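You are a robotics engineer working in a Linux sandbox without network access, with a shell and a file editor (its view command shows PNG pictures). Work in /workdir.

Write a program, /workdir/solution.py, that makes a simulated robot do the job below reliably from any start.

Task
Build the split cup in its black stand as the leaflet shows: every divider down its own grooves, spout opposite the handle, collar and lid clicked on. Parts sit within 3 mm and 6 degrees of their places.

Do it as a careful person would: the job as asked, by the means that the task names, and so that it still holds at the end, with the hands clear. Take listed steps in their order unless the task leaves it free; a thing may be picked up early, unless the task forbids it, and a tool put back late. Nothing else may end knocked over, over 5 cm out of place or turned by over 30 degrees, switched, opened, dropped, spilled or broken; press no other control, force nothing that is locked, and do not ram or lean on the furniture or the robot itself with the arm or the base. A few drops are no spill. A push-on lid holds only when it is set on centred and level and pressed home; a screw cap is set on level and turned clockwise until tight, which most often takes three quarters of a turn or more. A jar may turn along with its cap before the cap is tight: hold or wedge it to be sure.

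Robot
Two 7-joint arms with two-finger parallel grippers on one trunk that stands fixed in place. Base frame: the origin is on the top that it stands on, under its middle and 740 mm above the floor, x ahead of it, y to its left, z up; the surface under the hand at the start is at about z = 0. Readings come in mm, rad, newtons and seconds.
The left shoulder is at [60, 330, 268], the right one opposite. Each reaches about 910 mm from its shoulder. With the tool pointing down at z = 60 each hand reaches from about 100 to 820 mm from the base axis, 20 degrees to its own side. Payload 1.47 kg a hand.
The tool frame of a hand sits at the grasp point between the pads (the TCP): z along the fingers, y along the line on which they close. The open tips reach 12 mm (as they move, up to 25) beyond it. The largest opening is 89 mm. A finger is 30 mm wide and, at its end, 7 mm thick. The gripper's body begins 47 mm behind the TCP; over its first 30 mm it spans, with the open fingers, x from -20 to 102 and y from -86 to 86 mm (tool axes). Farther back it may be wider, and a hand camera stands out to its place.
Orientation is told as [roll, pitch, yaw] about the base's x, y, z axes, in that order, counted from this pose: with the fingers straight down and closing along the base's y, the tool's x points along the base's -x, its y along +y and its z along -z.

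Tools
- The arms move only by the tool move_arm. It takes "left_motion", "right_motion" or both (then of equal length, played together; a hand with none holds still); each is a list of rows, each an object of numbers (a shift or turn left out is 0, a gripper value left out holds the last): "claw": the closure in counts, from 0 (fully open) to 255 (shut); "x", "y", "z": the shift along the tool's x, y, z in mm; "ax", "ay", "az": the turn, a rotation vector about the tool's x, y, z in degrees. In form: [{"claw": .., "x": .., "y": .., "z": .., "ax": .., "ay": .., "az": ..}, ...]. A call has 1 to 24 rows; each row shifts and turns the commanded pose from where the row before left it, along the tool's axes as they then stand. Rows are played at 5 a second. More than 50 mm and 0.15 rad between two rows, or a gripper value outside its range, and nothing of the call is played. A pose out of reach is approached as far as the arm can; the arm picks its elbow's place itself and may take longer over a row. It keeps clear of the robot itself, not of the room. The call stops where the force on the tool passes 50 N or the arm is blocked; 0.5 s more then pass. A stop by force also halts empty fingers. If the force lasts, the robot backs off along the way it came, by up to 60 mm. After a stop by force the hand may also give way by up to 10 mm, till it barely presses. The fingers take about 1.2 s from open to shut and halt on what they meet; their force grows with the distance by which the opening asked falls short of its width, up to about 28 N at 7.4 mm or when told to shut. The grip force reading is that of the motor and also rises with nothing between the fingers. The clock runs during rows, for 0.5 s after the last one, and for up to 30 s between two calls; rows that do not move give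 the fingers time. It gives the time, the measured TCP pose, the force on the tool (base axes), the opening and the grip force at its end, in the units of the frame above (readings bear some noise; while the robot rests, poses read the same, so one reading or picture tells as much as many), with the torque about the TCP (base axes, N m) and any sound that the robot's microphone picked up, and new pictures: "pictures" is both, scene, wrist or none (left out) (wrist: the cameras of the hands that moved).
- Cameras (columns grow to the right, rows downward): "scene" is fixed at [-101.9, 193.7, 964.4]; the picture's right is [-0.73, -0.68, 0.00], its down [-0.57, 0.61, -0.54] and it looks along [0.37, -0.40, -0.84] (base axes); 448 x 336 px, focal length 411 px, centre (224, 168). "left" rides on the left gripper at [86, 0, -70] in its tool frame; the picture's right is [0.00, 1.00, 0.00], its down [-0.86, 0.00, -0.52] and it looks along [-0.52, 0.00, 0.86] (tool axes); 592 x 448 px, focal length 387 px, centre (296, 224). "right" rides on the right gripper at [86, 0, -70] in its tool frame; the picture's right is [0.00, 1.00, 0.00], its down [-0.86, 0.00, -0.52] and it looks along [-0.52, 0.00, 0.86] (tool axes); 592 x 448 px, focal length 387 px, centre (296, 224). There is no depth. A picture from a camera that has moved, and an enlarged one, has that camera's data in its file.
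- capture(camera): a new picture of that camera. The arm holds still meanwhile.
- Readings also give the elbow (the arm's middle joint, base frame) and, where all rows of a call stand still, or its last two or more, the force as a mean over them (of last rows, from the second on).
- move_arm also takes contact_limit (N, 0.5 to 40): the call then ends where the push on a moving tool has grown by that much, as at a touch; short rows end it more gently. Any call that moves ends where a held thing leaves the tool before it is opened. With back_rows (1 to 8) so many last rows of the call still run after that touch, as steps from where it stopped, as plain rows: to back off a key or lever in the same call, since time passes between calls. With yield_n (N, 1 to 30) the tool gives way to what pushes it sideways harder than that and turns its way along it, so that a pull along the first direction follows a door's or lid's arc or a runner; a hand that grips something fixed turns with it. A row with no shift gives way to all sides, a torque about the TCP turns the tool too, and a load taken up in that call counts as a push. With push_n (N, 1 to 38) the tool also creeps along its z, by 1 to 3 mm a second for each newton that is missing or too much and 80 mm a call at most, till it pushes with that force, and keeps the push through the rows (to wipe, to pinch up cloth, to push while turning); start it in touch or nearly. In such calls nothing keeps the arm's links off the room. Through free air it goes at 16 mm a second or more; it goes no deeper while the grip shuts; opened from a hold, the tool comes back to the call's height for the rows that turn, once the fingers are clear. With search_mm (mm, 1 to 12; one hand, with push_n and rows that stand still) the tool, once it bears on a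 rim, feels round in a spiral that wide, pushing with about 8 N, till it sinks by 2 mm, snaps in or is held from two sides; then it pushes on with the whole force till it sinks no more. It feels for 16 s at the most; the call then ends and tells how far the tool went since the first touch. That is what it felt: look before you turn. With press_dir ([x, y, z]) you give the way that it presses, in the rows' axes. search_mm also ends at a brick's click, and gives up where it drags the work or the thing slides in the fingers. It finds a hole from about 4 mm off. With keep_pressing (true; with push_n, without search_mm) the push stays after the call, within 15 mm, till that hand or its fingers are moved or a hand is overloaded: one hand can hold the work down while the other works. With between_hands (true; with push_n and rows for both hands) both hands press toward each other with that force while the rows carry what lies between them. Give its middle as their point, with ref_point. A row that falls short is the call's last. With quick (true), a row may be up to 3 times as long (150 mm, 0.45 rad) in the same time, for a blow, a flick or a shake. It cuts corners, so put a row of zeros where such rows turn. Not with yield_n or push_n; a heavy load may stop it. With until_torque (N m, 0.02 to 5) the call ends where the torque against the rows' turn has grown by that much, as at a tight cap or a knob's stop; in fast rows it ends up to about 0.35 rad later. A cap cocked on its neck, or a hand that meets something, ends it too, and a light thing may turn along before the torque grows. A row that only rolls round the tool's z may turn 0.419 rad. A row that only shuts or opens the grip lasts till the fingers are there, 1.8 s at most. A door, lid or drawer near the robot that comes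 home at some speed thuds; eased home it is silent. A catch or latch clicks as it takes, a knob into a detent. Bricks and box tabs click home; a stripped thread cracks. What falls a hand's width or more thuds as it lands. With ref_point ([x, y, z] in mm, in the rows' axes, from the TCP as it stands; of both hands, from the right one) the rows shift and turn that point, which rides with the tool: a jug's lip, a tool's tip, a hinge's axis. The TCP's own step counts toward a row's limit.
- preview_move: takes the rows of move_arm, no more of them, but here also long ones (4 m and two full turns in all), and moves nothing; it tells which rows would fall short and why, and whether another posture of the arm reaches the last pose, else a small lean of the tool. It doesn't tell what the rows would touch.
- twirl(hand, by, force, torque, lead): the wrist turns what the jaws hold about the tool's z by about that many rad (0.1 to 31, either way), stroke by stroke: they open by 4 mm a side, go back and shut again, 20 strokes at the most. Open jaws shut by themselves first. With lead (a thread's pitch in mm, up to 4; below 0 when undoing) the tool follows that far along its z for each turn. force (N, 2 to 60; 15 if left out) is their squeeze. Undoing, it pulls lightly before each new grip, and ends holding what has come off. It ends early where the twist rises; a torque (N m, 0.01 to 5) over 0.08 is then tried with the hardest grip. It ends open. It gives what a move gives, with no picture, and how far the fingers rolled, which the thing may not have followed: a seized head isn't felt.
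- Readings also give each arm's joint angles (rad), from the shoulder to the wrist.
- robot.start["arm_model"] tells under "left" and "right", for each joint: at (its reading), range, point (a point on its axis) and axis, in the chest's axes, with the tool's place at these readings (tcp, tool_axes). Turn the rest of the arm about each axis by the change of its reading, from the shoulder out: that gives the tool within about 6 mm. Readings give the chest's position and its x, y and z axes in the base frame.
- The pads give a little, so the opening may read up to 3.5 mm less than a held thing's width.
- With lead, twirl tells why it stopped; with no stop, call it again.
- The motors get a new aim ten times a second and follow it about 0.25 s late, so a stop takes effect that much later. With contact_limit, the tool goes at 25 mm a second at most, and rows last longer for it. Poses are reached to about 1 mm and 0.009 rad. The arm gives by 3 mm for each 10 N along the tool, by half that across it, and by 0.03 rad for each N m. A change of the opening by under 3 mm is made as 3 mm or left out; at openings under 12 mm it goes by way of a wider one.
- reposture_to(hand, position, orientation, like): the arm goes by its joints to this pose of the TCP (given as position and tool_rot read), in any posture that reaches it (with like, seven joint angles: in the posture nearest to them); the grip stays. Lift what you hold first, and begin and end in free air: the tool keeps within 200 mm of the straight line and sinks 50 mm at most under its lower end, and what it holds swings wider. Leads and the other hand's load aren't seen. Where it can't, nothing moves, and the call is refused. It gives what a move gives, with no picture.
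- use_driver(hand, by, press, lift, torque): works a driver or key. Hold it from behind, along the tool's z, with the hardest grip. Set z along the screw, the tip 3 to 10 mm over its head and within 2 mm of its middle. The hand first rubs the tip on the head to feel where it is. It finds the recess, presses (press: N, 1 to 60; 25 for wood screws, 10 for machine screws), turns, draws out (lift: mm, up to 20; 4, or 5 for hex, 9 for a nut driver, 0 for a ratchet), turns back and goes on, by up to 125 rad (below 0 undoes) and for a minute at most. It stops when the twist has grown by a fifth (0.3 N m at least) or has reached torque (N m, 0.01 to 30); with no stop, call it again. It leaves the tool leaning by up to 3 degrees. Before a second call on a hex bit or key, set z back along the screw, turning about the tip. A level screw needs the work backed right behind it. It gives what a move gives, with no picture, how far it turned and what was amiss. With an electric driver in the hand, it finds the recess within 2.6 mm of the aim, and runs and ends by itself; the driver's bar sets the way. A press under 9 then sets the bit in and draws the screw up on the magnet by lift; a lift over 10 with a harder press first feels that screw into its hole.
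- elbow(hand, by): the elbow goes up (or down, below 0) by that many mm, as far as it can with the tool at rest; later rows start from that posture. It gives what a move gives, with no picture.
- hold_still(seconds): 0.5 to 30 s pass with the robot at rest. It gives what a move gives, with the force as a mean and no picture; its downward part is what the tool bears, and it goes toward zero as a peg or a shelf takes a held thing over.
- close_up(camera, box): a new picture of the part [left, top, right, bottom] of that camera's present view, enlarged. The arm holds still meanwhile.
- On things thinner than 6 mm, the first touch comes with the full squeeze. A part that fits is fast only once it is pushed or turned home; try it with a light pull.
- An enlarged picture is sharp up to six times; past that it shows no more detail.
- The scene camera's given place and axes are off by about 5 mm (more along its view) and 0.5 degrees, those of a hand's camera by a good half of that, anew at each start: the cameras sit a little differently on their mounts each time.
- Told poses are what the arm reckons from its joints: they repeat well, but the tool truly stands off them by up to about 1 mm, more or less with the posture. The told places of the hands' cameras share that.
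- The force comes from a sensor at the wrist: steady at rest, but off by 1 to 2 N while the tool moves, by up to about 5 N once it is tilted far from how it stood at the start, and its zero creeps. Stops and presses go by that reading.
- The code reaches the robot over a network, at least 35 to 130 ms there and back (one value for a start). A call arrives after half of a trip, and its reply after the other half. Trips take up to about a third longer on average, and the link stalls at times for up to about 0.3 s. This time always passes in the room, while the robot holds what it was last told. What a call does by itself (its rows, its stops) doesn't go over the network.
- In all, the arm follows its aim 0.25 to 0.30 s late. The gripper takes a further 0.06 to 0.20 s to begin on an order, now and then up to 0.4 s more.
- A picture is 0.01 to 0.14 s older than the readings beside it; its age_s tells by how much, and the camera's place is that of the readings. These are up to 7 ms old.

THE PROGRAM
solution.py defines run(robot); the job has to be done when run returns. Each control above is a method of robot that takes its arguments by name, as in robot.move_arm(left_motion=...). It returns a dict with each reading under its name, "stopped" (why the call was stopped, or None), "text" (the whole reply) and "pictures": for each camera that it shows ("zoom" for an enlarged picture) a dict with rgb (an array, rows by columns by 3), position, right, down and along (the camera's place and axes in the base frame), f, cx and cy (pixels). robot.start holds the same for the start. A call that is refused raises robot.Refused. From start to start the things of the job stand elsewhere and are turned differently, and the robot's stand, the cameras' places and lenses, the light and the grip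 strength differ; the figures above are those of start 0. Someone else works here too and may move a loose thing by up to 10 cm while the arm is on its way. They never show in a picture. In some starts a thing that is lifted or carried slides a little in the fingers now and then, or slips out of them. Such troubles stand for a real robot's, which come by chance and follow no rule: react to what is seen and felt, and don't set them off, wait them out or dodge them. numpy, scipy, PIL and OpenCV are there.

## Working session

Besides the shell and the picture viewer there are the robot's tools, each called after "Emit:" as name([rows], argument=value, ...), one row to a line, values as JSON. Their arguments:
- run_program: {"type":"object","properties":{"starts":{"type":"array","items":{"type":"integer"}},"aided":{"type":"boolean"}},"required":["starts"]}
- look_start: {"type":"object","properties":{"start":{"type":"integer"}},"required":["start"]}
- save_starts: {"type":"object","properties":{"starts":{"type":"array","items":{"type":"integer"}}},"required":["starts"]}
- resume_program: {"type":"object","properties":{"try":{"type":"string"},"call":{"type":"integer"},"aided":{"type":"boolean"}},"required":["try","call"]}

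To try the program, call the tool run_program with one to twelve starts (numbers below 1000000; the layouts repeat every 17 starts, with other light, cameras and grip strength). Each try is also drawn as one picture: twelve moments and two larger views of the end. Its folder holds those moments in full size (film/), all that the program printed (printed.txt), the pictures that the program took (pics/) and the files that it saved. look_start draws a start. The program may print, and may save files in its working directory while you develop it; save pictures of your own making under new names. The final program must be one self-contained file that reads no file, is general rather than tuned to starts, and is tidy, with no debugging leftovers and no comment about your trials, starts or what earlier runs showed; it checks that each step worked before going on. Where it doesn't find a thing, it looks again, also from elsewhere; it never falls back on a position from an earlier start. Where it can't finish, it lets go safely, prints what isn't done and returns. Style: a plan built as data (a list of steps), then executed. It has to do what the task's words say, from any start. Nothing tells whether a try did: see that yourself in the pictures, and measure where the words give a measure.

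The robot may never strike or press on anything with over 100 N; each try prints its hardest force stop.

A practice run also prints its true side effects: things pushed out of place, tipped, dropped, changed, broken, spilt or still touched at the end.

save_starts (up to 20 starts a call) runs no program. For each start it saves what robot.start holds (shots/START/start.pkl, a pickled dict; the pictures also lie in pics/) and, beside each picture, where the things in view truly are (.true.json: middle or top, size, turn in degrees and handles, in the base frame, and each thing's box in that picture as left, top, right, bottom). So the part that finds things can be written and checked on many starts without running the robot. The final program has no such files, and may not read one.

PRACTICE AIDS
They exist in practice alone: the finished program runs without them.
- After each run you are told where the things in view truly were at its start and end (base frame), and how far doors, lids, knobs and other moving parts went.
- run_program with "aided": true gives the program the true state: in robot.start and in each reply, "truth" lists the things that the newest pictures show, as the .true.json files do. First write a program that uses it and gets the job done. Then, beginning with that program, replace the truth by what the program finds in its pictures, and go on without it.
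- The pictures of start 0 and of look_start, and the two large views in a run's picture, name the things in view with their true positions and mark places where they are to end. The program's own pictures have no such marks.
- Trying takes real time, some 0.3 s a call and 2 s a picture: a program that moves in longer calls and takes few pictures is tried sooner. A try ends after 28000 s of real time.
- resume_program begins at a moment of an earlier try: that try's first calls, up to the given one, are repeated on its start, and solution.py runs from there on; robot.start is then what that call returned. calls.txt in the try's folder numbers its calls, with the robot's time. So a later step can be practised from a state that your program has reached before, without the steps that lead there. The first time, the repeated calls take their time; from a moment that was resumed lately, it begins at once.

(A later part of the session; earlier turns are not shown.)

```bash
cd /workdir; cat src/j_handle.py src/k_build.py
```

```text
# ---------------------------------------------------------------- picking up, handing over and putting down

STANDOFF = 50
VIEW_SLACK = (0.5, 0.5, 0.5, 0.15, 0.15, 0.15)  # of a camera against itself in another place
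ARM_SLACK = (2, 2, 2, 0.5, 0.5, 0.5)            # of one arm's camera against the other's


def can_pass(first, second):
    """Whether a hand can take a part by the second grasp while the other one holds it by the first, then leaves."""
    ways = itertools.product(((first, first.width, second, second.opening), (second, second.width, first, first.release)),
                             (0, 15, 30, STANDOFF))
    return all(gap_between(hand_at(holding.pose, width), hand_at(moving.pose @ shift(z=-back), opening)) > 2
               for (holding, width, moving, opening), back in ways)


class Handler(Scout):
    """Knows how to get a part into a hand."""

    def sight(self, arm, part, views):
        """Adds the hand's view to the earlier ones and brings the part's pose up to date with them."""
        kind, known, giver = part.kind, part.pose, arm.other
        for view in views:
            view.slack = VIEW_SLACK
        views.append(self.look(arm, part.middle, 2 * kind.radius + 30, [part]))
        body = polish(kind, refine(kind, known, views), views)
        if giver.load is part:
            body = best_fit(kind, body, slid_poses(giver.pose, giver.grip.pose), views)
        if min(body.score, body.scores[-1]) < SURE:
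            part.lost = giver.load is not part
            raise Trouble(f'the {kind.name} is not where it was')
        part.pose = body.pose
        if giver.load is part:
            giver.note_grip()
        if norm(difference(known, part.pose)[:5]) > 15 or kind.period and norm(difference(known, part.pose)) > 15:
            raise Trouble(f'the {kind.name} lies otherwise than it seemed')

    def pick(self, arm, part, grasp):
        """Looks at a part from two places and closes the fingers on it."""
        spot = frame((part.pose @ grasp.pose @ turn(X, 180))[:3, :3], part.middle)
        self.take_view(arm, spot, 260, (55, -55, 35, -35, 80, -80, 110, -110, 140, -140), skip=[part])
        views = []
        self.sight(arm, part, views)
        arm.set_opening(grasp.opening)
        self.travel(arm, part.pose @ grasp.pose @ shift(z=-STANDOFF))
        self.sight(arm, part, views)
        goal = part.pose @ grasp.pose
        growth = tip_reach(grasp.width) - tip_reach(grasp.opening)
        if all(arm.move(goal @ shift(z=-back), contact_limit=5) for back in (32, 4 * grasp.shallow)):
            if grasp.shallow:
                arm.move(goal @ shift(z=growth + 5), pace=1.5, contact_limit=3)
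                arm.move(arm.aim @ shift(z=-growth - 0.3))
            arm.set_opening(0)
            if max(1.5, grasp.width - 4) < arm.opening < grasp.width + 3:
                arm.load, arm.grip = part, Grasp(inverse(part.pose) @ arm.pose, arm.opening)
                arm.grip.pose = arm.grip.pose @ offset(difference(arm.grip.pose, grasp.pose) * [0, 1, 0, 1, 0, 1])
                return
            arm.set_opening(grasp.opening)
        arm.move(goal @ shift(z=-STANDOFF))
        raise Trouble(f'the fingers missed the {part.kind.name}')

    def meeting(self, giver, part, first, second):
        """A pose of a part in which both hands can hold it by these grasps, or None."""
        taker = giver.other
        apart = unit(second.pose[:3, 2] - first.pose[:3, 2]) * giver.outward
        poses = [shift(360, 0, 290) @ turn(Z, yaw) @ turn(X, tip) @ turn(Y, roll) @ lean(apart, Y) @ shift(*-part.kind.middle)
                 for yaw, tip, roll in itertools.product((0, -30, 30), (0, -25, 25), range(0, 360, 30))]
        (givings, gives), (takings, takes) = giver.chain.solve(poses @ first.pose), taker.chain.solve(poses @ second.pose)
        costs = (givings[:, [2, 4, 6]] ** 2 + takings[:, [2, 4, 6]] ** 2) @ [2, 1, 0.3]
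        for k in sorted(np.flatnonzero(gives & takes), key=costs.item):
            giving, taking = Stance(giver, givings[k], first.width, part, first), Stance(taker, takings[k], second.opening)
            if min(self.clearance(a, b, [part, b.bodies[0]]) for a, b in ((giving, taking), (taking, giving))) > 25:
                return poses[k]
        return None

    def hand_over(self, giver, grasp, meeting):
        part, taker = giver.load, giver.other
        self.park(taker)
        self.travel(giver, meeting @ giver.grip.pose)
        self.pick(taker, part, grasp)
        giver.let_go(retreat=90)
        self.park(giver)

    def put_down(self, arm, place):
        """Lowers what a hand holds over a place until it touches, and lets go."""
        part = arm.load
        lowest = skin_of(*arm.stance().bodies)[:, 2].min()
        self.park(arm.other)
        self.travel(arm, shift(*(place - part.middle)[:2], 45 - lowest) @ arm.aim)
        arm.move(shift(z=-48) @ arm.aim, pace=2, contact_limit=3)
        arm.let_go(retreat=STANDOFF)
        part.lost = True
# ---------------------------------------------------------------- the plan

@dataclass(eq=False)
class Step:
    """One part goes straight down into its seat in another."""
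    kind: Kind
    base: Kind
    seat: np.ndarray            # its pose in the base's frame
    entry: float                # how high over the seat it first meets the base
    play: float                 # how far off it may be there
    press: np.ndarray           # where on the part the fingertips push it home
    spread: float = 0           # how far open the fingers are then
    clicks: bool = False
    nose: tuple = (0, 0, 0)     # the point of the part that has to hit
    span: float = 150           # how much the cameras show around that point


PLAN = [
    Step(CUP, STAND, shift(z=12), entry=10, play=1.5, press=shift(z=80), spread=FULL_OPENING, span=190),
    *(Step(kind, CUP, shift(y=(k - 2.5) * GROOVE_PITCH, z=4), entry=76, play=1.0, press=shift(z=75) @ turn(Z, 70))
      for k, kind in enumerate((ORANGE, YELLOW, PINK, PINK, YELLOW, ORANGE))),
    Step(HANDLE, CUP, shift(x=73.5, z=18), entry=46, play=0.45, press=shift(x=-6, z=50) @ turn(Z, 90),
         nose=(-21.5, 0, 0), span=80),
    Step(COLLAR, CUP, shift(z=73), entry=7, play=0.7, press=shift(z=29), spread=FULL_OPENING, clicks=True),
    Step(COMB, COLLAR, shift(x=-73.1, z=9.8), entry=19.2, play=0.45, press=shift(z=34), span=70),
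    Step(LID, COLLAR, shift(z=23), entry=6, play=0.7, press=shift(z=32), clicks=True),
]


# ---------------------------------------------------------------- carrying out one step

class Job:
    """The work on one step. Whatever goes wrong, the next attempt goes on from how things stand then."""
    ATTEMPTS = 12

    def __init__(self, cell, step):
        self.cell, self.step = cell, step
        self.base = self.part = None
        self.tried = Counter()          # how often each arm has gone for each grasp
        self.source = None              # where the part was picked up
        self.arm = self.seat = None     # the hand that has brought the part over a seat, and that seat

    def run(self):
        for count in range(self.ATTEMPTS):
            self.cell.variety = min(count, 4)
            try:
                if count % 4 == 3 and self.seat is not None:
                    self.put_back()
                return self.attempt()
            except self.cell.mishaps as mishap:
                reason = str(mishap)
        with contextlib.suppress(*self.cell.mishaps):
            self.put_back()
        raise Trouble(reason)

    def attempt(self):
        cell, step = self.cell, self.step
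        self.base = cell.built_part(step.base)
        if self.seat is not None and not self.holder and self.look_again():
            return
        if not self.holder:
            self.part = cell.loose_part(step.kind)
            self.fetch()
        if self.choose_seat(self.holder, self.holder.grip) is None:
            passing = self.choose_passing(self.holder, self.holder.grip)
            if not passing:
                self.put_back()
                raise Trouble(f'the {step.kind.name} cannot be built in the way it was held')
            cell.hand_over(self.holder, *passing)
        self.insert()
        if not self.settle():
            raise Trouble(f'the {step.kind.name} is not in its seat')

    @property
    def holder(self):
        return next((arm for arm in self.cell.arms if arm.load), None)

    @property
    def target(self):
        return self.base.pose @ self.seat

    @property
    def mouth(self):
        return carry(self.target, self.step.nose) + self.step.entry * Z

    @property
    def miss(self):
        return carry(self.part.pose - self.target, self.step.nose)

    def put_back(self):
        if self.holder:
            self.cell.put_down(self.holder, self.source)
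            self.seat = None

    # Choosing

    def room_for(self, arm, poses, opening, skip=()):
        """The clearance of an empty hand at some poses, the other arm being parked; negative if it can't get there."""
        postures, reached = arm.chain.solve(poses)
        return min(self.cell.clearance(Stance(arm, joints, opening), arm.other.parked, [self.part, *skip])
                   for joints in postures) if reached.all() else -100

    def release_height(self, tool, grasp):
        """How high over its pose at the seat a hand has room to open, or None if the part wouldn't be in by then."""
        return next((height for height in range(0, int(np.clip(self.step.entry - 12, 1, 25)), 2)
                     if all(gap_between(hand_at(shift(z=height) @ tool, opening), part) > 2
                            for opening in (grasp.width, grasp.release) for part in self.cell.built)), None)

    def choose_seat(self, arm, grasp):
        """Of the seats that are all alike, the handiest for a grasp; or None."""
        step, base = self.step, self.base
        period = min(step.kind.period, step.base.period)
        yaws = range(0, 360, period) if period else np.arange(0, 360, 30) - heading(base.pose[:3, 0])
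        seats = [step.seat @ turn(Z, yaw) for yaw in yaws]
        tools = base.pose @ seats @ grasp.pose
        costs = np.abs(arm.chain.solve(tools)[0][:, 6])
        if step.kind is CUP:
            costs = [abs(pose[1, 0]) - 0.1 * pose[0, 0] for pose in base.pose @ seats]
        for k in np.argsort(costs):
            release = self.release_height(tools[k], grasp)
            if release is not None:
                poses = [shift(z=height) @ tools[k] for height in (release, step.entry + 20)]
                if self.room_for(arm, poses, grasp.release, self.cell.built) > 5:
                    return seats[k]
        return None

    def choose_passing(self, giver, grip):
        """A grasp by which the other hand can take the part over and build it in, and where the hands meet; or None."""
        for grasp in sorted(GRASPS[self.step.kind], key=lambda grasp: grasp.cost):
            if can_pass(grip, grasp) and self.choose_seat(giver.other, grasp) is not None:
                meeting = self.cell.meeting(giver, self.part, grip, grasp)
                if meeting is not None:
                    return grasp, meeting
        return None

    def choose_grasp(self):
        cell, part, choices = self.cell, self.part, []
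        for arm, grasp in itertools.product(cell.arms, GRASPS[part.kind]):
            pose = part.pose @ grasp.pose
            if pose[2, 2] < -0.3:
                gap = self.room_for(arm, [pose @ shift(z=-back) for back in (3, STANDOFF)], grasp.opening)
                if gap > 1:
                    cost = (grasp.cost + angle_between(pose[:3, 2], -Z) + 0.1 * arm.strain(pose[:3, 3])
                            + 5 * abs(arm.chain.solve(pose)[0][0, 6]) + 8 * max(0, 12 - gap) + 30 * self.tried[arm, grasp])
                    choices.append((cost, arm, grasp))
        choices.sort(key=lambda choice: choice[0])
        for most, leads_on in itertools.product((2, self.ATTEMPTS), (self.choose_seat, self.choose_passing)):
            for _, arm, grasp in choices:
                if self.tried[arm, grasp] < most and leads_on(arm, grasp) is not None:
                    return arm, grasp
        part.lost = True
        raise Trouble(f'no hand can get at the {part.kind.name}')

    # Seeing

    def watch(self):
        """Brings the second camera to look at the seat from the side."""
        arm, cell = self.arm, self.cell
        lowered = arm.chain.converge((shift(z=-self.miss[2]) @ arm.aim)[None], arm.joints[None])[0][0]
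        bearings = heading(arm.aim[:3, 0]) + np.outer((70, 90, 50, 110, 130, 150), SIDES).ravel()
        cell.take_view(arm.other, shift(*self.mouth), 300, bearings, (35, 45, 27),
                       [self.part, *cell.built], [Stance(arm, lowered, arm.opening)])

    def measure(self, guesses):
        """Looks with both hands at how the part and its base stand to each other; tells whether the part was seen."""
        cell, step, part, base = self.cell, self.step, self.part, self.base
        views = [cell.look(self.arm, self.mouth + 8 * Z, max(step.span, 130), [part, base]),
                 cell.look(self.arm.other, self.mouth + 8 * Z, step.span, [part, base], ARM_SLACK)]
        seen, seen_base = fit_pair(part, base, views, guesses)
        if seen_base.score < 0.5:
            base.lost = True
            raise Trouble(f'the {base.kind.name} is not where it was')
        cell.put(base, seen_base.pose)
        if seen.score > SURE:
            part.pose, part.lost = seen.pose, False
        return seen.score > SURE

    def measure_held(self):
        if not self.measure(slid_poses(self.arm.pose, self.arm.grip.pose)):
            raise Trouble(f'the {self.step.kind.name} cannot be made out in the fingers')
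        self.arm.note_grip()

    def stands_in_seat(self):
        """Whether the part that has been let go is seen to stand straight over its seat, deep enough to be pushed."""
        step, part = self.step, self.part
        part.pose, part.lost = self.target, True
        if not self.measure([shift(z=height) @ self.target for height in np.arange(0, step.entry, 2.5)]):
            return False
        off = difference(self.target, part.pose)
        return norm(off[:2]) < 2.5 and norm(off[3:5]) < 4 and (abs(off[5]) < 4 or not step.kind.period * step.base.period)

    def look_again(self):
        """Sees from new places whether the part has got into its seat after all."""
        self.cell.park(self.arm.other)
        self.part.pose = self.target
        self.cell.take_view(self.arm, shift(*self.mouth), 230, heading(self.arm.aim[:3, 0]) + np.array([25, -25, 60, -60]),
                            skip=self.cell.parts)
        self.watch()
        if self.settle():
            return True
        self.seat = None
        return False

    # Acting

    def fetch(self):
        arm, grasp = self.choose_grasp()
        self.tried[arm, grasp] += 1
        self.cell.park(arm.other)
        self.cell.pick(arm, self.part, grasp)
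        if self.source is None:
            self.source = self.part.middle
        arm.move(shift(z=35) @ arm.aim, pace=8)

    def tool_over_seat(self, height):
        return shift(z=height) @ self.target @ self.arm.grip.pose

    def align(self, trim):
        """Brings the part just over its entry. The arm doesn't follow tiny steps, so it comes anew for each try."""
        for _ in range(5):
            hover = shift(*trim) @ self.tool_over_seat(self.step.entry + 2)
            for way in ((3, 3, 8), (0, 0, 4), (0, 0, 0)):
                self.arm.move(shift(*way) @ hover)
            if norm(self.miss[:2]) < 0.7 * self.step.play:
                break
            trim = trim - self.miss * [0.6, 0.6, 0]
        return trim

    def lower(self, release):
        """Feels whether the part enters, then lowers it; tells whether it went down."""
        arm, free = self.arm, self.arm.force[2]
        arm.move(shift(z=self.step.entry - 3 - self.miss[2]) @ arm.aim, pace=1.5)
        if arm.force[2] - free < 1.2:
            arm.move(shift(z=(release or -1) - self.miss[2]) @ arm.aim, pace=2, contact_limit=5)
            if self.miss[2] < (release + self.step.entry) / 2 + 1:
                return True
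        arm.move(shift(z=self.step.entry + 6 - self.miss[2]) @ arm.aim, pace=8)
        return False

    def insert(self):
        arm = self.arm = self.holder
        seat = self.choose_seat(arm, arm.grip)
        self.cell.park(arm.other)
        self.cell.travel(arm, shift(z=self.step.entry + 20) @ self.base.pose @ seat @ arm.grip.pose)
        self.seat, arm.clicked, trim = seat, False, np.zeros(3)
        self.watch()
        self.measure_held()
        for _ in range(10):
            trim = self.align(trim)
            self.measure_held()
            release = self.release_height(self.tool_over_seat(0), arm.grip)
            if release is None:
                break
            if norm(self.miss[:2]) < self.step.play and self.lower(release):
                return arm.let_go(retreat=35)
        raise Trouble(f'the {self.step.kind.name} does not go in')

    def push_home(self):
        """Pushes on the part with the fingertips; one that has to click, harder and harder until it does."""
        arm, step = self.arm, self.step
        tools = [self.part.pose @ step.press @ shift(z=tip_reach(step.spread)) @ turn(Z, yaw) @ DOWN for yaw in (0, 180)]
        tool = tools[np.argmin(np.abs(arm.chain.solve(tools)[0][:, 6]))]
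        if not self.cell.route(arm, shift(z=25) @ tool):
            self.cell.park(arm.other)
        self.cell.travel(arm, shift(z=25) @ tool)
        arm.set_opening(step.spread)
        arm.move(shift(z=-3 - self.miss[2]) @ tool, pace=2, contact_limit=4 if step.clicks else 12)
        for force in (15, 22, 30, 38, 38):
            if step.clicks and not arm.clicked:
                arm.play([{}] * 8, push_n=force)
        arm.move(shift(z=45) @ arm.aim)
        arm.aim = arm.pose
        if arm.other.is_at(arm.other.park_pose):
            self.watch()

    def settle(self):
        """Checks that the part sits home, and pushes it there if it only stands too high."""
        for pushes in range(3):
            if not self.stands_in_seat():
                break
            if self.miss[2] < 2 and (self.arm.clicked or not self.step.clicks) or self.miss[2] < 0.5 and pushes == 2:
                self.part.base = self.base
                return True
            if pushes < 2:
                self.push_home()
        return False


def run(robot):
    cell = Handler(robot)
    cell.survey()
    for done, step in enumerate(PLAN):
        try:
            Job(cell, step).run()
        except Trouble as trouble:
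            print(f'Not built in, because {trouble}:', ', '.join(step.kind.name for step in PLAN[done:]))
            break
    for arm in 2 * cell.arms:
        with contextlib.suppress(*cell.mishaps):
            cell.park(arm)
```

```bash
cd /workdir; cat src/d_fit.py src/e_find.py
```

```text
# ---------------------------------------------------------------- fitting shapes to pictures

FIXED = (0.01, 0.01, 0.01, 0.002, 0.002, 0.002)


@dataclass(eq=False)
class Body:
    """A shape at a pose. Slack tells how far a fit may move it, along and about its own axes."""
    shape: Shape
    pose: np.ndarray
    slack: tuple = (5, 5, 5, 5, 5, 5)
    score: float = 0.0
    evidence: float = 0.0
    scores: list = field(default_factory=list)


def told_pose(picture):
    axes = np.array([picture['right'], picture['down'], picture['along']], float).T
    return frame(Rotation.from_matrix(axes).as_matrix(), picture['position'])


class View:
    """A picture with its camera; blockers are the bodies that may stand in the way."""

    def __init__(self, picture, pose, blockers=(), slack=FIXED):
        self.pose = pose
        self.focal = float(picture['f'])
        self.centre = np.array([picture['cx'], picture['cy']], float) - 0.5
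        self.rgb = np.asarray(picture['rgb'], np.float32)
        self.size = np.array(self.rgb.shape[1::-1])
        self.blockers, self.slack = list(blockers), slack

    @property
    def eye(self):
        return self.pose[:3, 3]

    def project(self, points):
        local = carry(inverse(self.pose), points)
        return local[..., :2] / np.maximum(local[..., 2:], 1) * self.focal + self.centre

    def shows(self, points, margin=3):
        pixels = self.project(points)
        return np.all((pixels > margin) & (pixels < self.size - 1 - margin), axis=-1)

    def on_level(self, pixels, height):
        """Where the lines of sight through the pixels meet a level plane."""
        flat = (np.asarray(pixels, float) - self.centre) / self.focal
        rays = flat @ self.pose[:3, :2].T + self.pose[:3, 2]
        return self.eye + rays * ((height - self.eye[2]) / np.minimum(rays[..., 2:], -1e-3))

    def hidden(self, points, bodies=()):
        hidden = np.zeros(len(points), bool)
        for body in (*bodies, *self.blockers):
            back = inverse(body.pose)
            hidden[~hidden] = body.shape.hides(carry(back, points[~hidden]), carry(back, self.eye))
        return hidden


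def sample(image, pixels):
    grid = np.asarray(pixels, np.float32).reshape(-1, 2)
    padded = np.resize(grid, (len(grid) // 1024 + 1, 1024, 2))
    values = cv2.remap(image, padded, None, cv2.INTER_LINEAR, borderMode=cv2.BORDER_REPLICATE)
    return values.reshape(-1, *image.shape[2:])[:len(grid)].reshape(*np.shape(pixels)[:-1], *image.shape[2:])


class Trace:
    """The picture's edges that lie within some reach of a body's visible edges."""
    STEPS = 14

    def __init__(self, body, view, bodies, reach):
        self.body, self.view = body, view
        points, along, outward, contour = body.shape.outline(carry(inverse(body.pose), view.eye))
        lifted = carry(body.pose, points + 0.2 * outward)
        seen = view.shows(lifted)
        seen[seen] = ~view.hidden(lifted[seen], bodies)
        self.points, self.weight = points[seen], np.where(contour, 1, 0.4)[seen]
        if not seen.any():
            return
        world = carry(body.pose, self.points)
        self.pixels = view.project(world)
        along = along[seen] @ body.pose[:3, :3].T
        self.weight *= norm(np.cross(along, unit(world - view.eye)))
        self.inside = view.project(carry(body.pose, self.points - 0.9 * outward[seen]))
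        tangent = unit(view.project(world + 0.1 * along) - self.pixels)
        self.normal = tangent[:, ::-1] * [1, -1]
        self.scale = view.focal / np.median((world - view.eye) @ view.pose[:3, 2])
        step = max(0.5, reach * self.scale / (self.STEPS - 2))
        blur = max(0.6, 0.6 * step)
        across = np.arange(-self.STEPS, self.STEPS + 1) * step
        beside = np.linspace(-1, 1, 5) * max(1.5, 0.3 * body.shape.spacing * self.scale)
        grid = (self.pixels[:, None, None] + self.normal[:, None, None] * across[:, None, None]
                + tangent[:, None, None] * beside[:, None])
        patch = sample(cv2.GaussianBlur(view.rgb, (0, 0), blur), grid)
        slopes = (patch[:, 2:] - patch[:, :-2]) * (blur + 0.6) / step
        slope = np.maximum(norm(slopes.mean(axis=2)) - 0.7 * norm(slopes.std(axis=2)), 0)
        before, middle, after = slope[:, :-2], slope[:, 1:-1], slope[:, 2:]
        peak = np.where((middle > before) & (middle >= after) & (middle > 6), middle, 0)
        exact = across[2:-2] + step * 0.5 * (after - before) / np.maximum(2 * middle - before - after, 1e-6)
        best = np.argsort(-peak, axis=1)[:, :4]
        self.offsets = np.take_along_axis(np.where(peak > 0, exact, 0), best, axis=1)
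        strength = np.take_along_axis(peak, best, axis=1)
        self.strength = strength / (strength + 15) * np.sqrt(strength / (strength[:, :1] + 1e-6))

    def match(self, tolerance):
        """For each point, the way in pixels to the likeliest edge and the trust in it."""
        moved = dot(self.view.project(carry(self.body.pose, self.points)) - self.pixels, self.normal)
        gaps = self.offsets - moved[:, None]
        trust = self.strength * np.exp(-0.5 * (gaps / max(tolerance * self.scale, 0.7)) ** 2)
        best = np.arange(len(gaps)), trust.argmax(axis=1)
        return gaps[best], trust[best]

    def score(self):
        """The share of the visible edges that the picture confirms."""
        if len(self.points) < 6:
            return 0.0
        gaps, trust = self.match(0.3)
        confirmed = (trust > 0.05) & (np.abs(gaps) < max(0.35 * self.scale, 0.9))
        return float(np.average(confirmed, weights=self.weight))

    def rates(self):
        """How the points move across their edges as the body, and as the camera, is shifted and turned."""
        to_camera = inverse(self.view.pose) @ self.body.pose
        local = carry(to_camera, self.points)
        rate = np.c_[self.normal, -dot(self.normal, local[:, :2]) / local[:, 2]] * self.view.focal / local[:, 2:]
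        own = rate @ to_camera[:3, :3]
        return np.c_[own, np.radians(np.cross(self.points, own))], -np.c_[rate, np.radians(np.cross(local, rate))]


def fit(bodies, views, reaches=(4, 2, 1, 0.6)):
    """Moves the bodies and the cameras, each within its slack, until their edges lie on those in the pictures."""
    things = [*bodies, *views]
    priors = [thing.pose for thing in things]
    stiffness = np.concatenate([thing.slack for thing in things]) ** -2.0
    for reach in reaches:
        traces = [Trace(body, view, bodies, reach) for body in bodies for view in views]
        for tolerance in reach * np.array([0.6, 0.5, 0.4, 0.3, 0.3]):
            matrix = np.diag(stiffness)
            pull = stiffness * np.concatenate([difference(t.pose, p) for t, p in zip(things, priors)])
            for trace in (t for t in traces if len(t.points)):
                gaps, trust = trace.match(tolerance)
                noise = math.hypot(1.0, (0.2 + 0.4 * reach) * trace.scale)
                weight = trust * trace.weight / noise ** 2
                rates = np.hstack(trace.rates())
                slots = np.concatenate([6 * things.index(t) + np.arange(6) for t in (trace.body, trace.view)])
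                matrix[np.ix_(slots, slots)] += rates.T @ (rates * weight[:, None])
                pull[slots] += rates.T @ (weight * gaps)
            for thing, step in zip(things, np.linalg.solve(matrix, pull).reshape(-1, 6)):
                thing.pose = thing.pose @ offset(step)
    for body in bodies:
        own = [trace for trace in traces if trace.body is body]
        body.scores = [trace.score() for trace in own]
        lengths = [trace.weight.sum() * body.shape.spacing + 1e-6 for trace in own]
        body.score = float(np.average(body.scores, weights=lengths))
        body.evidence = (body.score - 0.55) * sum(lengths)
    return traces


# ---------------------------------------------------------------- finding things in a picture

SURE = 0.62     # the score from which a fit counts as the part
ON_CUP = shift(z=88)
HUES = {'pink': (335, 24, 0.33), 'orange': (18, 13, 0.5), 'yellow': (63, 17, 0.45),
        'teal': (184, 20, 0.42), 'purple': (272, 26, 0.33)}


def colour_mask(rgb, colour):
    hue, saturation, value = cv2.split(cv2.cvtColor(cv2.GaussianBlur(rgb, (0, 0), 0.7), cv2.COLOR_RGB2HSV))
    usual = np.percentile(value, 65)
    if colour == 'black':
        return (value < 0.68 * usual) & (saturation * value < 0.2 * usual)
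    if colour == 'white':
        return (value > 0.45 * usual) & (saturation < 0.3)
    if colour == 'any':
        return value >= 0
    middle, spread, least = HUES[colour]
    return (np.abs((hue - middle + 180) % 360 - 180) < spread) & (saturation > least) & (saturation * value > 18)


def on_table(place):
    return 20 < place[0] < 720 and abs(place[1]) < 900


class Matcher:
    """Slides outlines over a reduced picture and rates how well edges of the same direction lie under them."""
    BINS, BORDER = 12, 64

    def __init__(self, view, colour, factor=1.0):
        self.view, self.factor = view, factor
        rgb = cv2.resize(view.rgb, None, fx=factor, fy=factor, interpolation=cv2.INTER_AREA)
        self.mask = colour_mask(rgb, colour).astype(np.uint8)
        smooth = cv2.GaussianBlur(rgb, (0, 0), 0.7)
        du, dv = (cv2.Sobel(smooth, cv2.CV_32F, k, 1 - k) / 8 for k in (1, 0))
        uu, uv, vv = dot(du, du), dot(du, dv), dot(dv, dv)
        strength = np.sqrt(uu + vv) + 1e-3
        strength = strength ** 2 / (strength ** 2 + 16) * cv2.dilate(self.mask, np.ones((5, 5), np.uint8))
        maps = []
        for angle in np.arange(self.BINS) * math.pi / self.BINS:
            c, s = math.cos(angle), math.sin(angle)
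            response = strength * ((c * c * uu + 2 * c * s * uv + s * s * vv) / (uu + vv + 1e-3)) ** 4
            maps.append(np.pad(cv2.GaussianBlur(response, (0, 0), 0.7), self.BORDER, constant_values=0.2))
        self.maps = np.array(maps, np.float32)

    def slide(self, shape, pose, middle, reach):
        """The best rating within reach mm of a pose, and the pose moved level to where it is got."""
        view = self.view
        eye = carry(inverse(pose), view.eye)
        points, along, outward, contour = shape.outline(eye)
        seen = np.flatnonzero(~shape.hides(points + 0.2 * outward, eye))
        weight = (np.where(contour, 1, 0.3) * norm(np.cross(along, unit(points - eye))))[seen]
        length = weight.sum()
        seen = seen[np.searchsorted(np.cumsum(weight), (np.arange(120) + 0.5) * length / 120)]
        pixels = view.project(carry(pose, points[seen]))
        tangent = view.project(carry(pose, points[seen] + 0.1 * along[seen])) - pixels
        bins = np.rint(np.arctan2(tangent[:, 0], -tangent[:, 1]) * self.BINS / math.pi).astype(int) % self.BINS
        centre = carry(pose, middle)
        half = min(int(reach * self.factor * view.focal / ((centre - view.eye) @ view.pose[:3, 2])) + 1, 31)
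        windows = np.lib.stride_tricks.sliding_window_view(self.maps, (2 * half + 1,) * 2, axis=(1, 2))
        corners = np.rint((pixels + 0.5) * self.factor - 0.5).astype(int) + self.BORDER - half
        corners = np.clip(corners, 0, np.array(windows.shape[2:0:-1]) - 1)
        ratings = windows[bins, corners[:, 1], corners[:, 0]].mean(axis=0)
        row, column = np.unravel_index(ratings.argmax(), ratings.shape)
        found = view.on_level(view.project(centre) + np.array([column - half, row - half]) / self.factor, centre[2])
        return ratings.max(), length * shape.spacing, shift(*(found - centre)) @ pose

    def blobs(self, height, radius):
        """Places where the colour stands out from its surroundings in a patch of about this radius, clearest first."""
        view, mask = self.view, self.mask.astype(np.float32)
        spread = 0.5 * radius * view.focal * self.factor / view.eye[2]
        contrast = cv2.GaussianBlur(mask, (0, 0), spread) - cv2.GaussianBlur(mask, (0, 0), 2 * spread)
        highest = cv2.dilate(contrast, np.ones((2 * int(spread) + 1,) * 2, np.uint8))
        peaks = (contrast == highest) & (contrast > 0.005)
        pixels = np.argwhere(peaks)[np.argsort(-contrast[peaks]), ::-1]
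        return view.on_level((pixels + 0.5) / self.factor - 0.5, height)


def resting_poses(kind, rests, step, tipped):
    """Poses in which a part may lie with its middle over the origin: level, or tipped by a board's edge."""
    tips = [np.eye(4)] + [turn(spoke(way), 8) for way in range(0, 360, 60) if tipped]
    poses = []
    for rest, tip in itertools.product(rests, tips):
        period = kind.period if abs(rest[2, 2]) > 0.999 else 360
        for yaw in np.arange(0, max(period, 1), step):
            pose = tip @ turn(Z, yaw) @ frame(rest[:3, :3]) @ shift(*-kind.middle)
            lowest = np.min(carry(pose, kind.sketch.edges[:, :3])[:, 2] - kind.sketch.edges[:, 12])
            poses.append(shift(z=rest[2, 3] + BOARD / 2 - min(lowest, pose[2, 3])) @ pose)
    return poses


def rate_poses(matcher, kind, poses, place, reach):
    """Poses about a place as (rating, pose), the likeliest first."""
    pixel = matcher.view.project(place)
    rated = []
    for pose in poses:
        x, y, _ = matcher.view.on_level(pixel, carry(pose, kind.middle)[2])
        shape = kind.stowed if kind.in_holder(pose) else kind.sketch
        rated.append(matcher.slide(shape, shift(x, y) @ pose, kind.middle, reach))
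    rated.sort(key=lambda item: (0.3 - item[0]) * item[1] ** 0.25)
    return [(rating, pose) for rating, _, pose in rated]


def sightings(view, kind, rests):
    """Poses in which a wide picture may show a part of this kind, as (rating, pose), the likeliest first."""
    matcher = Matcher(view, kind.colour)
    if kind.colour not in HUES and kind.radius > 50:
        pixels = np.stack(np.meshgrid(*(np.arange(25, size, 54) for size in view.size)), axis=-1).reshape(-1, 2)
        seeds, most, step, reach = view.on_level(pixels, kind.middle[2]), None, 45, 45
    else:
        seeds, most, step, reach = matcher.blobs(kind.middle[2], kind.radius), 15, 8, 0.6 * kind.radius
    poses = resting_poses(kind, rests, step, False)
    seeds = [seed for seed in seeds[~view.hidden(seeds)] if on_table(seed)][:most]
    best = sorted((rate_poses(matcher, kind, poses, seed, reach)[0] for seed in seeds), key=lambda item: -item[0])
    found = []
    for rating, pose in best:
        if all(norm(carry(pose - other, kind.middle)) > 30 for _, other in found):
            found.append((rating, pose))
    return found


def colour_share(kind, trace):
    if len(trace.points) < 6:
        return 0.0
    mask = colour_mask(trace.view.rgb, kind.colour).astype(np.float32)
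    return float(np.average(sample(mask, trace.inside), weights=trace.weight))


def refine(kind, pose, views, reaches=(4, 2.5, 1.5, 0.8, 0.6)):
    """Fits a loose part from a guess; a wrong colour lowers the score."""
    body = Body(kind.stowed if kind.in_holder(pose) else kind.shape, pose, (6, 6, 4, 4, 4, 8))
    traces = fit([body], [copy.copy(view) for view in views], reaches)
    doubt = min(1.0, max(colour_share(kind, trace) for trace in traces) / 0.4)
    body.score, body.evidence = body.score * doubt, min(body.evidence, body.evidence * doubt)
    return body


def polish(kind, body, views):
    """Fits again from lookalike and nearby poses and keeps what the pictures confirm best."""
    nudges = np.random.default_rng(0).normal(size=(3, 6)) * 2
    nearby = [shift(*kind.middle) @ offset(nudge) @ shift(*-kind.middle) for nudge in (*nudges, *-nudges)]
    for other in kind.lookalikes + (nearby + kind.lookalikes if 0.3 < body.score < 0.85 else []):
        body = max(body, refine(kind, body.pose @ other, views, (2, 1, 0.6)), key=lambda fitted: fitted.evidence)
    return body


def best_fit(kind, body, guesses, views):
    """The fit itself if it is beyond doubt; else the best of it and those from the likeliest guesses."""
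    if body.score > 0.85:
        return body
    rough = sorted((refine(kind, pose, views, (2,)) for pose in guesses), key=lambda fitted: -fitted.evidence)
    return max([body] + [refine(kind, fitted.pose, views, (2, 1, 0.6)) for fitted in rough[:4]],
               key=lambda fitted: fitted.evidence)


def slid_poses(tool, grip):
    """Poses into which a held part may have slid and swung between the pads."""
    return [tool @ shift(x=x, z=18 + z) @ turn(Y, swing) @ shift(z=-18) @ inverse(grip)
            for x, z, swing in itertools.product((-5, 0, 5), (-4, 0, 4, 8, 12), range(-18, 19, 6))]


def fit_pair(part, base, views, guesses):
    """Fits a part and its base together; the guesses are tried where the part isn't as thought."""
    taker = Body(base.kind.shape, base.pose, (3, 3, 2, 0.5, 0.5, 3))
    held = Body(part.kind.shape, part.pose, (2, 2, 2, 2, 2, 2))
    fit([held, taker], views, (4, 3, 2, 1, 0.6))
    steady = [copy.copy(view) for view in views]
    for view in steady:
        view.blockers, view.slack = [*view.blockers, taker], FIXED
    held = best_fit(part.kind, refine(part.kind, held.pose, steady, (1, 0.6)), guesses, steady)
    score, held.slack = held.score, (2, 2, 2, 2, 2, 2)
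    fit([held, taker], views, (1, 0.6))
    held.score = score
    return held, taker


def likeliest(view, kind, place, poses, grain, count):
    """The best fit from so many unlike poses that rate highest in the picture reduced to grain mm a pixel."""
    matcher = Matcher(view, kind.colour, min(1.0, norm(place - view.eye) / view.focal / grain))
    starts = []
    for _, pose in rate_poses(matcher, kind, poses, place, 20):
        if len(starts) < count and all(norm(difference(pose, other)) > 10 for other in starts):
            starts.append(pose)
    rise = (view.eye - place) / (view.eye - place)[2] * BOARD / 2
    fits = [refine(kind, shift(*side * rise) @ pose, [view], (4 * grain, 2.5 * grain, 1.5 * grain, 1, 0.6))
            for pose in starts for side in SIDES]
    return polish(kind, max(fits, key=lambda body: body.evidence), [view])


def recognise(view, kind, place, fallen):
    """The best fit of a part about a place in an enlarged picture. One that has fallen may lie any way up."""
    level = ON_CUP if fallen and place[2] > ON_CUP[2, 3] else np.eye(4)
    grain = 0.5 + 0.01 * kind.radius
    poses = resting_poses(kind, [level @ rest for rest in kind.rests], 6, fallen or kind in (CUP, COLLAR, LID))
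    body = likeliest(view, kind, place, poses, grain, 3)
    if fallen and body.score < 0.8:
        ups = [spoke(137.5 * k) * math.sqrt(1 - z * z) + Z * z for k, z in enumerate(np.linspace(-0.999, 0.999, 160))]
        poses = resting_poses(kind, [level @ lean(up, Z) for up in ups], 12, False)
        body = max(body, likeliest(view, kind, place, poses, 2 * grain, 12), key=lambda fitted: fitted.evidence)
    return body


def find_leaflet(views):
    """The leaflet's pose, or None; it faces the robot."""
    best_rating, best = 0.36, None
    for view in views:
        matcher = Matcher(view, 'white')
        for x, y, yaw in itertools.product(range(440, 660, 50), range(-600, 601, 50), range(-12, 13, 2)):
            if view.shows([x, y, 0], -100):
                rating, _, pose = matcher.slide(LEAFLET.shape, shift(x, y) @ turn(Z, yaw), 0 * Z, 26)
                if rating > best_rating:
                    best_rating, best = rating, pose
    return best


def camera_mount(pictures, guess, opening):
    """Where a hand's camera sits in the tool frame, told by the open fingers in its pictures."""
    fingers = finger_shape(opening)
    blend = dict(pictures[0], rgb=np.mean([picture['rgb'] for picture in pictures], axis=0))
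    view = View(blend, guess)
    starts = [Body(fingers, guess @ shift(x, y) @ inverse(guess), (4, 4, 4, 0.2, 0.2, 0.2))
              for x, y in itertools.product((-5, 0, 5), repeat=2)]
    for body in starts:
        fit([body], [view], (4, 3, 2, 1, 0.6))
    best = max(starts, key=lambda body: body.score)
    best.slack = (4, 4, 4, 0.3, 0.3, 0.3)
    fit([best], [View(picture, guess) for picture in pictures], (0.8, 0.5))
    return inverse(best.pose) @ guess, best.score
```

```bash
cd /workdir; cat dev/debug.py dev/trace.py dev/state.py dev/resume.py dev/common.py dev/tr.sh dev/sub.py; grep -n "GRASP" runs/015_start1/log.txt
```

```text
# ================================================================ development only
import pickle, time, traceback, os
np.set_printoptions(precision=2, suppress=True, linewidth=220)
_LOG = open('log.txt', 'w'); _T0 = time.time(); _N = [0]; _LAST = {}; _CALLS = [0]
def log(*a): print(f'[{_CALLS[0]} {_LAST.get("time_s", 0):.0f}s {time.time() - _T0:.0f}r]', *a, file=_LOG, flush=True)
def P(pose): return f'{pose[:3, 3].round(1)} yaw {heading(pose[:3, 0]):.1f} z{pose[:3, 2]}'
class Spy:
    def __init__(s, robot): s._r = robot; s.start = robot.start; s.Refused = robot.Refused
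    def __getattr__(s, name):
        def call(**kw):
            _CALLS[0] += 1
            try: r = getattr(s._r, name)(**kw)
            except s.Refused as e:
                log('REFUSED', name, str(kw)[:300], e); raise
            _LAST.update({k: v for k, v in r.items() if k != 'pictures'})
            extra = {k: v for k, v in r.items() if k not in s.start and k not in ('truth',) and 'mean force' not in k and 'allow a turn' not in k and 'stopped in' not in k}
            if r['stopped'] or (extra and name != 'close_up' and name != 'capture'): log('   ', name, 'stopped:', str(r['stopped'])[:75], str(extra)[:400])
            return r
        return call
def wrap(owner, name, after):
    old = getattr(owner, name) if owner else globals()[name]
    def new(*a, **k):
        out = old(*a, **k); after(out, *a, **k); return out
    setattr(owner, name, new) if owner else globals().__setitem__(name, new)
def shape_name(shape):
    for k in KINDS:
        if shape is k.shape: return (k.name, 'shape')
        if shape is k.sketch: return (k.name, 'sketch')
    return ('hand', getattr(shape, 'opening', 89))
_hs = hand_shape
def hand_shape(o, c=True):
    s = _hs(o, c); s.opening = (o, c); return s
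def pack(view):
    return dict(rgb=view.rgb.astype(np.uint8), f=view.focal, cx=view.centre[0] + .5, cy=view.centre[1] + .5, pose=view.pose, slack=view.slack,
                blockers=[(shape_name(b.shape), b.pose) for b in view.blockers])
def dump(tag, views, **more):
    _N[0] += 1
    name = f'd{_N[0]:03d}_{tag.replace(" ", "_")}.pkl'
    pickle.dump(dict(more, views=[pack(v) for v in views], truth=_LAST.get('truth'), call=_CALLS[0]), open(name, 'wb'))
    return name
wrap(Arm, 'move', lambda ok, s, goal, *a, **k: log(' ', s.side, 'move', goal[:3, 3].round(1), 'err', (s.pose - s.aim)[:3, 3], difference(s.aim, s.pose)[3:], 'f', s.force, 'w', s.opening, k or ''))
wrap(Arm, 'jump', lambda ok, s, q: log(' ', s.side, 'jump', P(s.aim), 'err', (s.pose - s.aim)[:3, 3], 'dq', np.abs(q - s.joints).max().round(2), 'w', s.opening))
wrap(Arm, 'set_opening', lambda ok, s, o: log(' ', s.side, 'opening', o, '->', s.opening, 'f', s.force))
def _rec(b, view, kind, place, fallen):
    log('recognise', kind.name, place.round(0), '->', P(b.pose), 'score', round(b.score, 2), round(b.evidence), dump('rec_' + kind.name, [view], kind=kind.name, place=place, pose=b.pose, fallen=fallen))
wrap(None, 'recognise', _rec)
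wrap(None, 'find_leaflet', lambda p, views: log('leaflet', p is not None and P(p), dump('wide', views)))
wrap(None, 'camera_mount', lambda o, pics, guess, w: log('mount', difference(guess, o[0]), round(o[1], 2)))
wrap(Job, 'choose_grasp', lambda o, s: log('GRASP', s.part.kind.name, o[0].side, GRASPS[s.part.kind].index(o[1]), 'width', o[1].width, 'cost', o[1].cost, P(s.part.pose @ o[1].pose)))
_ho = Handler.hand_over
def _h(s, giver, grasp, meeting):
    log('HANDOVER', giver.side, GRASPS[giver.load.kind].index(grasp), P(meeting @ giver.grip.pose), P(meeting @ grasp.pose)); _ho(s, giver, grasp, meeting)
Handler.hand_over = _h
_disc = Scout.discover
def _dc(s, kind, views, fallen=False):
    if _LAST.get('job'): log('search', kind.name, dump('search', views))
    return _disc(s, kind, views, fallen)
Scout.discover = _dc
_pol = polish
def polish(kind, body, views):
    b = _pol(kind, body, views); _LAST['polish'] = b; return b
_bf = best_fit
def best_fit(kind, body, guesses, views):
    t = time.time(); b = _bf(kind, body, guesses, views); _LAST['polish'] = b
    if time.time() - t > .01: log('  best_fit', round(body.score, 2), '->', round(b.score, 2), difference(body.pose, b.pose), round(time.time() - t, 1))
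    return b
_sight = Handler.sight
def _s(s, arm, part, views):
    before = part.pose
    try: _sight(s, arm, part, views)
    finally:
        b = _LAST['polish']
        log('sight', part.kind.name, difference(before, b.pose), np.round(b.scores, 2), dump('sight_' + part.kind.name, views, kind=part.kind.name, before=before, pose=b.pose))
Handler.sight = _s
_fp = fit_pair
def fit_pair(part, base, views, guesses):
    before, cams = [part.pose, base.pose], [v.pose for v in views]
    bodies = _fp(part, base, views, guesses)
    name = dump('pair_' + part.kind.name, views, kinds=[part.kind.name, base.kind.name], before=before, cams=cams, poses=[b.pose for b in bodies], guesses=guesses)
    log('pair', name, 'part', difference(before[0], bodies[0].pose), np.round(bodies[0].scores + [bodies[0].score], 2), 'base', difference(before[1], bodies[1].pose), np.round(bodies[1].scores, 2), 'rel', difference(bodies[1].pose, bodies[0].pose))
    return bodies
_play = Arm.play
def _p(s, rows, **k):
    ok = _play(s, rows, **k)
    if 'push_n' in k: log('  push', k, s.pose[:3, 3], s.force, s.clicked)
    return ok
Arm.play = _p
_att = Job.attempt
def _a(j):
    s, n = j.cell, PLAN.index(j.step); j.count = getattr(j, 'count', -1) + 1; _LAST['job'] = j
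    log('=========== STEP', n, j.step.kind.name, 'attempt', j.count)
    ix = lambda p: p and s.parts.index(p)
    state = dict(parts=[(p.kind.name, p.pose, p.lost, ix(p.base)) for p in s.parts], mounts=[a.mount for a in s.arms], aims=[a.aim for a in s.arms],
                 arms=[(ix(a.load), a.grip and (a.grip.pose, a.grip.width), a.joints, a.opening, a.clicked) for a in s.arms], job=(ix(j.part), j.source, j.arm and s.arms.index(j.arm), j.seat),
                 leaflet=s.leaflet.pose, holders=[([k.holder for k in KINDS].index(h.shape), h.pose) for h in s.holders], start=s.arms[0].robot.start, call=_CALLS[0], step=n)
    pickle.dump(state, open(f'state{n:02d}' + (f'_{j.count}' if j.count else '') + '.pkl', 'wb'))
    try: return _att(j)
    except Exception as e:
        log('TROUBLE', repr(e)[:200], '<-', ' '.join(f.name for f in traceback.extract_tb(e.__traceback__)[2:] if f.name not in ('new', 'call') and f.name[0] != '_'))
        r = s.arms[0].robot.capture(camera='scene')
        log('   truth', *((*(round(v) for v in t['centre']), round(t['yaw']), t['tilt']) for t in r.get('truth') or [] if j.step.kind.name.split()[-1] in t['name'].split()[-1]
            and (j.step.kind not in DIVIDERS or abs(t['size'][0] - 2 * j.step.kind.shape.edges[:, 0].max()) < 2)))
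        raise
Job.attempt = _a
_run = run
def run(robot):
    try: _run(Spy(robot)); log('END')
    except Exception:
        log(traceback.format_exc()); print(traceback.format_exc()[-200:])
def apply_state(s, st):
    K = {k.name: k for k in KINDS}
    s.parts = [Part(K[n], pose, None, lost) for n, pose, lost, b in st['parts']]
    at = lambda i: None if i is None else s.parts[i]
    for p, row in zip(s.parts, st['parts']): p.base = at(row[3])
    for a, m, aim, (load, grip, q, w, c) in zip(s.arms, st['mounts'], st['aims'], st['arms']):
        a.mount, a.aim, a.pose, a.load, a.grip, a.joints, a.opening, a.clicked = m, aim, aim, at(load), grip and Grasp(*grip), q, w, c
    s.holders = [Body(KINDS[k].holder, p) for k, p in st['holders']]; s.leaflet = Body(easel_shape(), st['leaflet'])
def apply_job(j, st):
    part, j.source, arm, j.seat = st['job']
    j.part, j.arm = None if part is None else j.cell.parts[part], None if arm is None else j.cell.arms[arm]
"""usage: resume.py RUN STEP[_ATTEMPT] [more dev files] -> builds solution.py that goes on from that step; prints the call number"""
import sys,pickle,base64,zlib,subprocess,glob
run=f'/workdir/runs/{sys.argv[1]}'; n,_,k=sys.argv[2].partition('_')
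st=pickle.load(open(f'{run}/state{int(n):02d}{_}{k}.pkl','rb'))
st['start']=dict(st['start']); st['start']['pictures']={k:dict(v,rgb=v['rgb']*0) for k,v in st['start']['pictures'].items()}
blob=base64.b64encode(zlib.compress(pickle.dumps(st))).decode()
open('/tmp/res.py','w').write(f'''
import base64, zlib
_ST = pickle.loads(zlib.decompress(base64.b64decode("{blob}")))
_spy = Spy.__init__
def _si(s, robot): _spy(s, robot); s.start = _ST['start']; _CALLS[0] = _ST['call']
Spy.__init__ = _si
def _survey(s):
    apply_state(s, _ST)
    r = s.arms[0].robot.hold_still(seconds=0.5)
    for a in s.arms: a.read(r)
Handler.survey = _survey
_run2 = Job.run
def _r(j):
    if PLAN.index(j.step) == _ST['step']: apply_job(j, _ST)
    if _ST['step'] <= PLAN.index(j.step) <= globals().get('LAST_STEP', 99): _run2(j)
Job.run = _r
''')
subprocess.run(['/workdir/dev/build.sh','dev/debug.py','dev/trace.py','dev/state.py','/tmp/res.py']+sys.argv[3:])
print(run.split('/')[-1],'call',st['call'])
import os
os.environ['OMP_NUM_THREADS']=os.environ['OPENBLAS_NUM_THREADS']='1'
import pickle,glob,sys,json,time
for f in sorted(glob.glob('/workdir/src/*.py')): exec(compile(open(f).read(),f,'exec'))
sys.path.insert(0,'/workdir/dev')
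from mont import mont
np.set_printoptions(precision=2,suppress=True,linewidth=200)
R='/workdir/runs/'
def tool(read,side): return frame(Rotation.from_euler('xyz',read[side+'_tool_rot']).as_matrix()@np.diag([-1.,1,-1]),read[side+'_position'])
def draw(view,bodies,up=1):
    im=cv2.resize(view.rgb[:,:,::-1].astype(np.uint8),None,fx=up,fy=up,interpolation=cv2.INTER_CUBIC)
    for b in bodies:
        t=Trace(b,view,bodies,.6)
        if len(t.points):
            g,tr=t.match(.3); ok=(tr>.05)&(np.abs(g)<max(.35*t.scale,.9))
            for p,o in zip((t.pixels+.5)*up-.5,ok): cv2.circle(im,tuple(int(round(v*16)) for v in p),16,(0,200,0) if o else (0,0,255),-1,cv2.LINE_AA,4)
    return im
KIND={k.name:k for k in KINDS}
def unpack(d):
    bl=[Body(hand_shape(*n[1]) if n[0]=='hand' and n[1]!=89 else easel_shape() if n[0]=='hand' else getattr(KIND[n[0]],n[1]),p) for n,p in d['blockers']]
    return View(d,d['pose'],bl,d['slack'])
def load(f):
    d=pickle.load(open(f,'rb')); d['views']=[unpack(v) for v in d['views']]; return d
class Fake:
    """kinematic stand-in for the robot"""
    class Refused(Exception): pass
    def __init__(s,n): s.start=pickle.load(open(f'/workdir/shots/{n}/start.pkl','rb'))
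exec(open('/workdir/dev/state.py').read())
def restore(run,step):
    n,_,k=str(step).partition('_'); st=pickle.load(open(f'{R}{run}/state{int(n):02d}{_}{k}.pkl','rb'))
    f=Fake(0); f.start=st['start']; s=Handler(f)
    st.setdefault('arms',[(None,None,a.chain.solve(aim)[0][0],88,False) for a,aim in zip(s.arms,st['aims'])]); st.setdefault('job',(None,)*4)
    apply_state(s,st); j=Job(s,PLAN[st['step']]); apply_job(j,st)
    j.base=next(p for p in s.parts if p.kind is j.step.base); j.part=j.part or next((p for p in s.parts if p.kind is j.step.kind and not p.base),None)
    return j
def P(pose): return f'{pose[:3, 3].round(1)} yaw {heading(pose[:3, 0]):.1f} z{pose[:3, 2]}'
#!/bin/sh
# usage: tr.sh RUNPREFIX -> troubles of all these runs
for d in /workdir/runs/$1*; do echo "## $(basename $d) $(tail -1 $d/log.txt | cut -c1-20)"; awk '/STEP/{s=$6} /TROUBLE|REFUSED|truth|heard.: .(thud|crack)/{print "s" s, $0}' $d/log.txt | sed "s/'orientation.*\]}//; s/\([0-9]\)\.[0-9]\{3,\}/\1/g" | cut -c1-${2:-210} | head -${3:-14}; done
def sub(f,a,b,n=1):
    f=f if '/' in f else __import__('glob').glob('/workdir/src/'+f+'*')[0]
    s=open(f).read(); assert a in s,(f,a); open(f,'w').write(s.replace(a,b) if n==0 else s.replace(a,b,n))
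def swap(f,start,end,new):
    """replace from the text start up to (not including) the text end"""
    f=f if '/' in f else __import__('glob').glob('/workdir/src/'+f+'*')[0]
    s=open(f).read(); i=s.index(start); j=len(s) if end is None else s.index(end,i+1)
    open(f,'w').write(s[:i]+new+s[j:])
42:[49 104s 154r] GRASP cup right builds True cost 0 [ 321.8 -419.8   88.8] yaw -96.5 z[ 0. -0. -1.]
67:[77 147s 198r] GRASP orange divider left builds True cost 0 [354.6 164.7  93.7] yaw -90.4 z[-0.03 -0.   -1.  ]
94:[106 188s 244r] GRASP yellow divider left builds True cost 0 [443.4  36.1  93.9] yaw -90.5 z[-0.03  0.   -1.  ]
120:[132 224s 290r] GRASP pink divider left builds True cost 0 [444.9 163.8  93.7] yaw -90.5 z[-0.03 -0.   -1.  ]
146:[158 263s 336r] GRASP pink divider left builds True cost 0 [263.   38.   93.7] yaw -90.5 z[-0.03 -0.   -1.  ]
172:[184 300s 383r] GRASP yellow divider left builds True cost 0 [262.8 167.4  90.9] yaw -90.3 z[-0.02 -0.01 -1.  ]
201:[214 342s 429r] GRASP orange divider left builds True cost 0 [352.9  37.1  92.9] yaw -90.6 z[-0.03 -0.   -1.  ]
227:[240 380s 468r] GRASP handle left builds False cost 35 [  96.7 -200.9   57.7] yaw 145.7 z[ 0.47 -0.33 -0.82]
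269:[288 455s 530r] GRASP collar right builds True cost 0 [ 195.2 -619.8   50.1] yaw -115.8 z[ 0.14 -0.01 -0.99]
308:[330 513s 580r] GRASP comb right builds True cost 20 [ 203.6 -438.4   59.4] yaw -90.9 z[ 0.02  0.32 -0.95]
334:[360 553s 616r] GRASP lid right builds True cost 0 [ 414.4 -638.8   45.4] yaw -30.0 z[ 0. -0. -1.]
```

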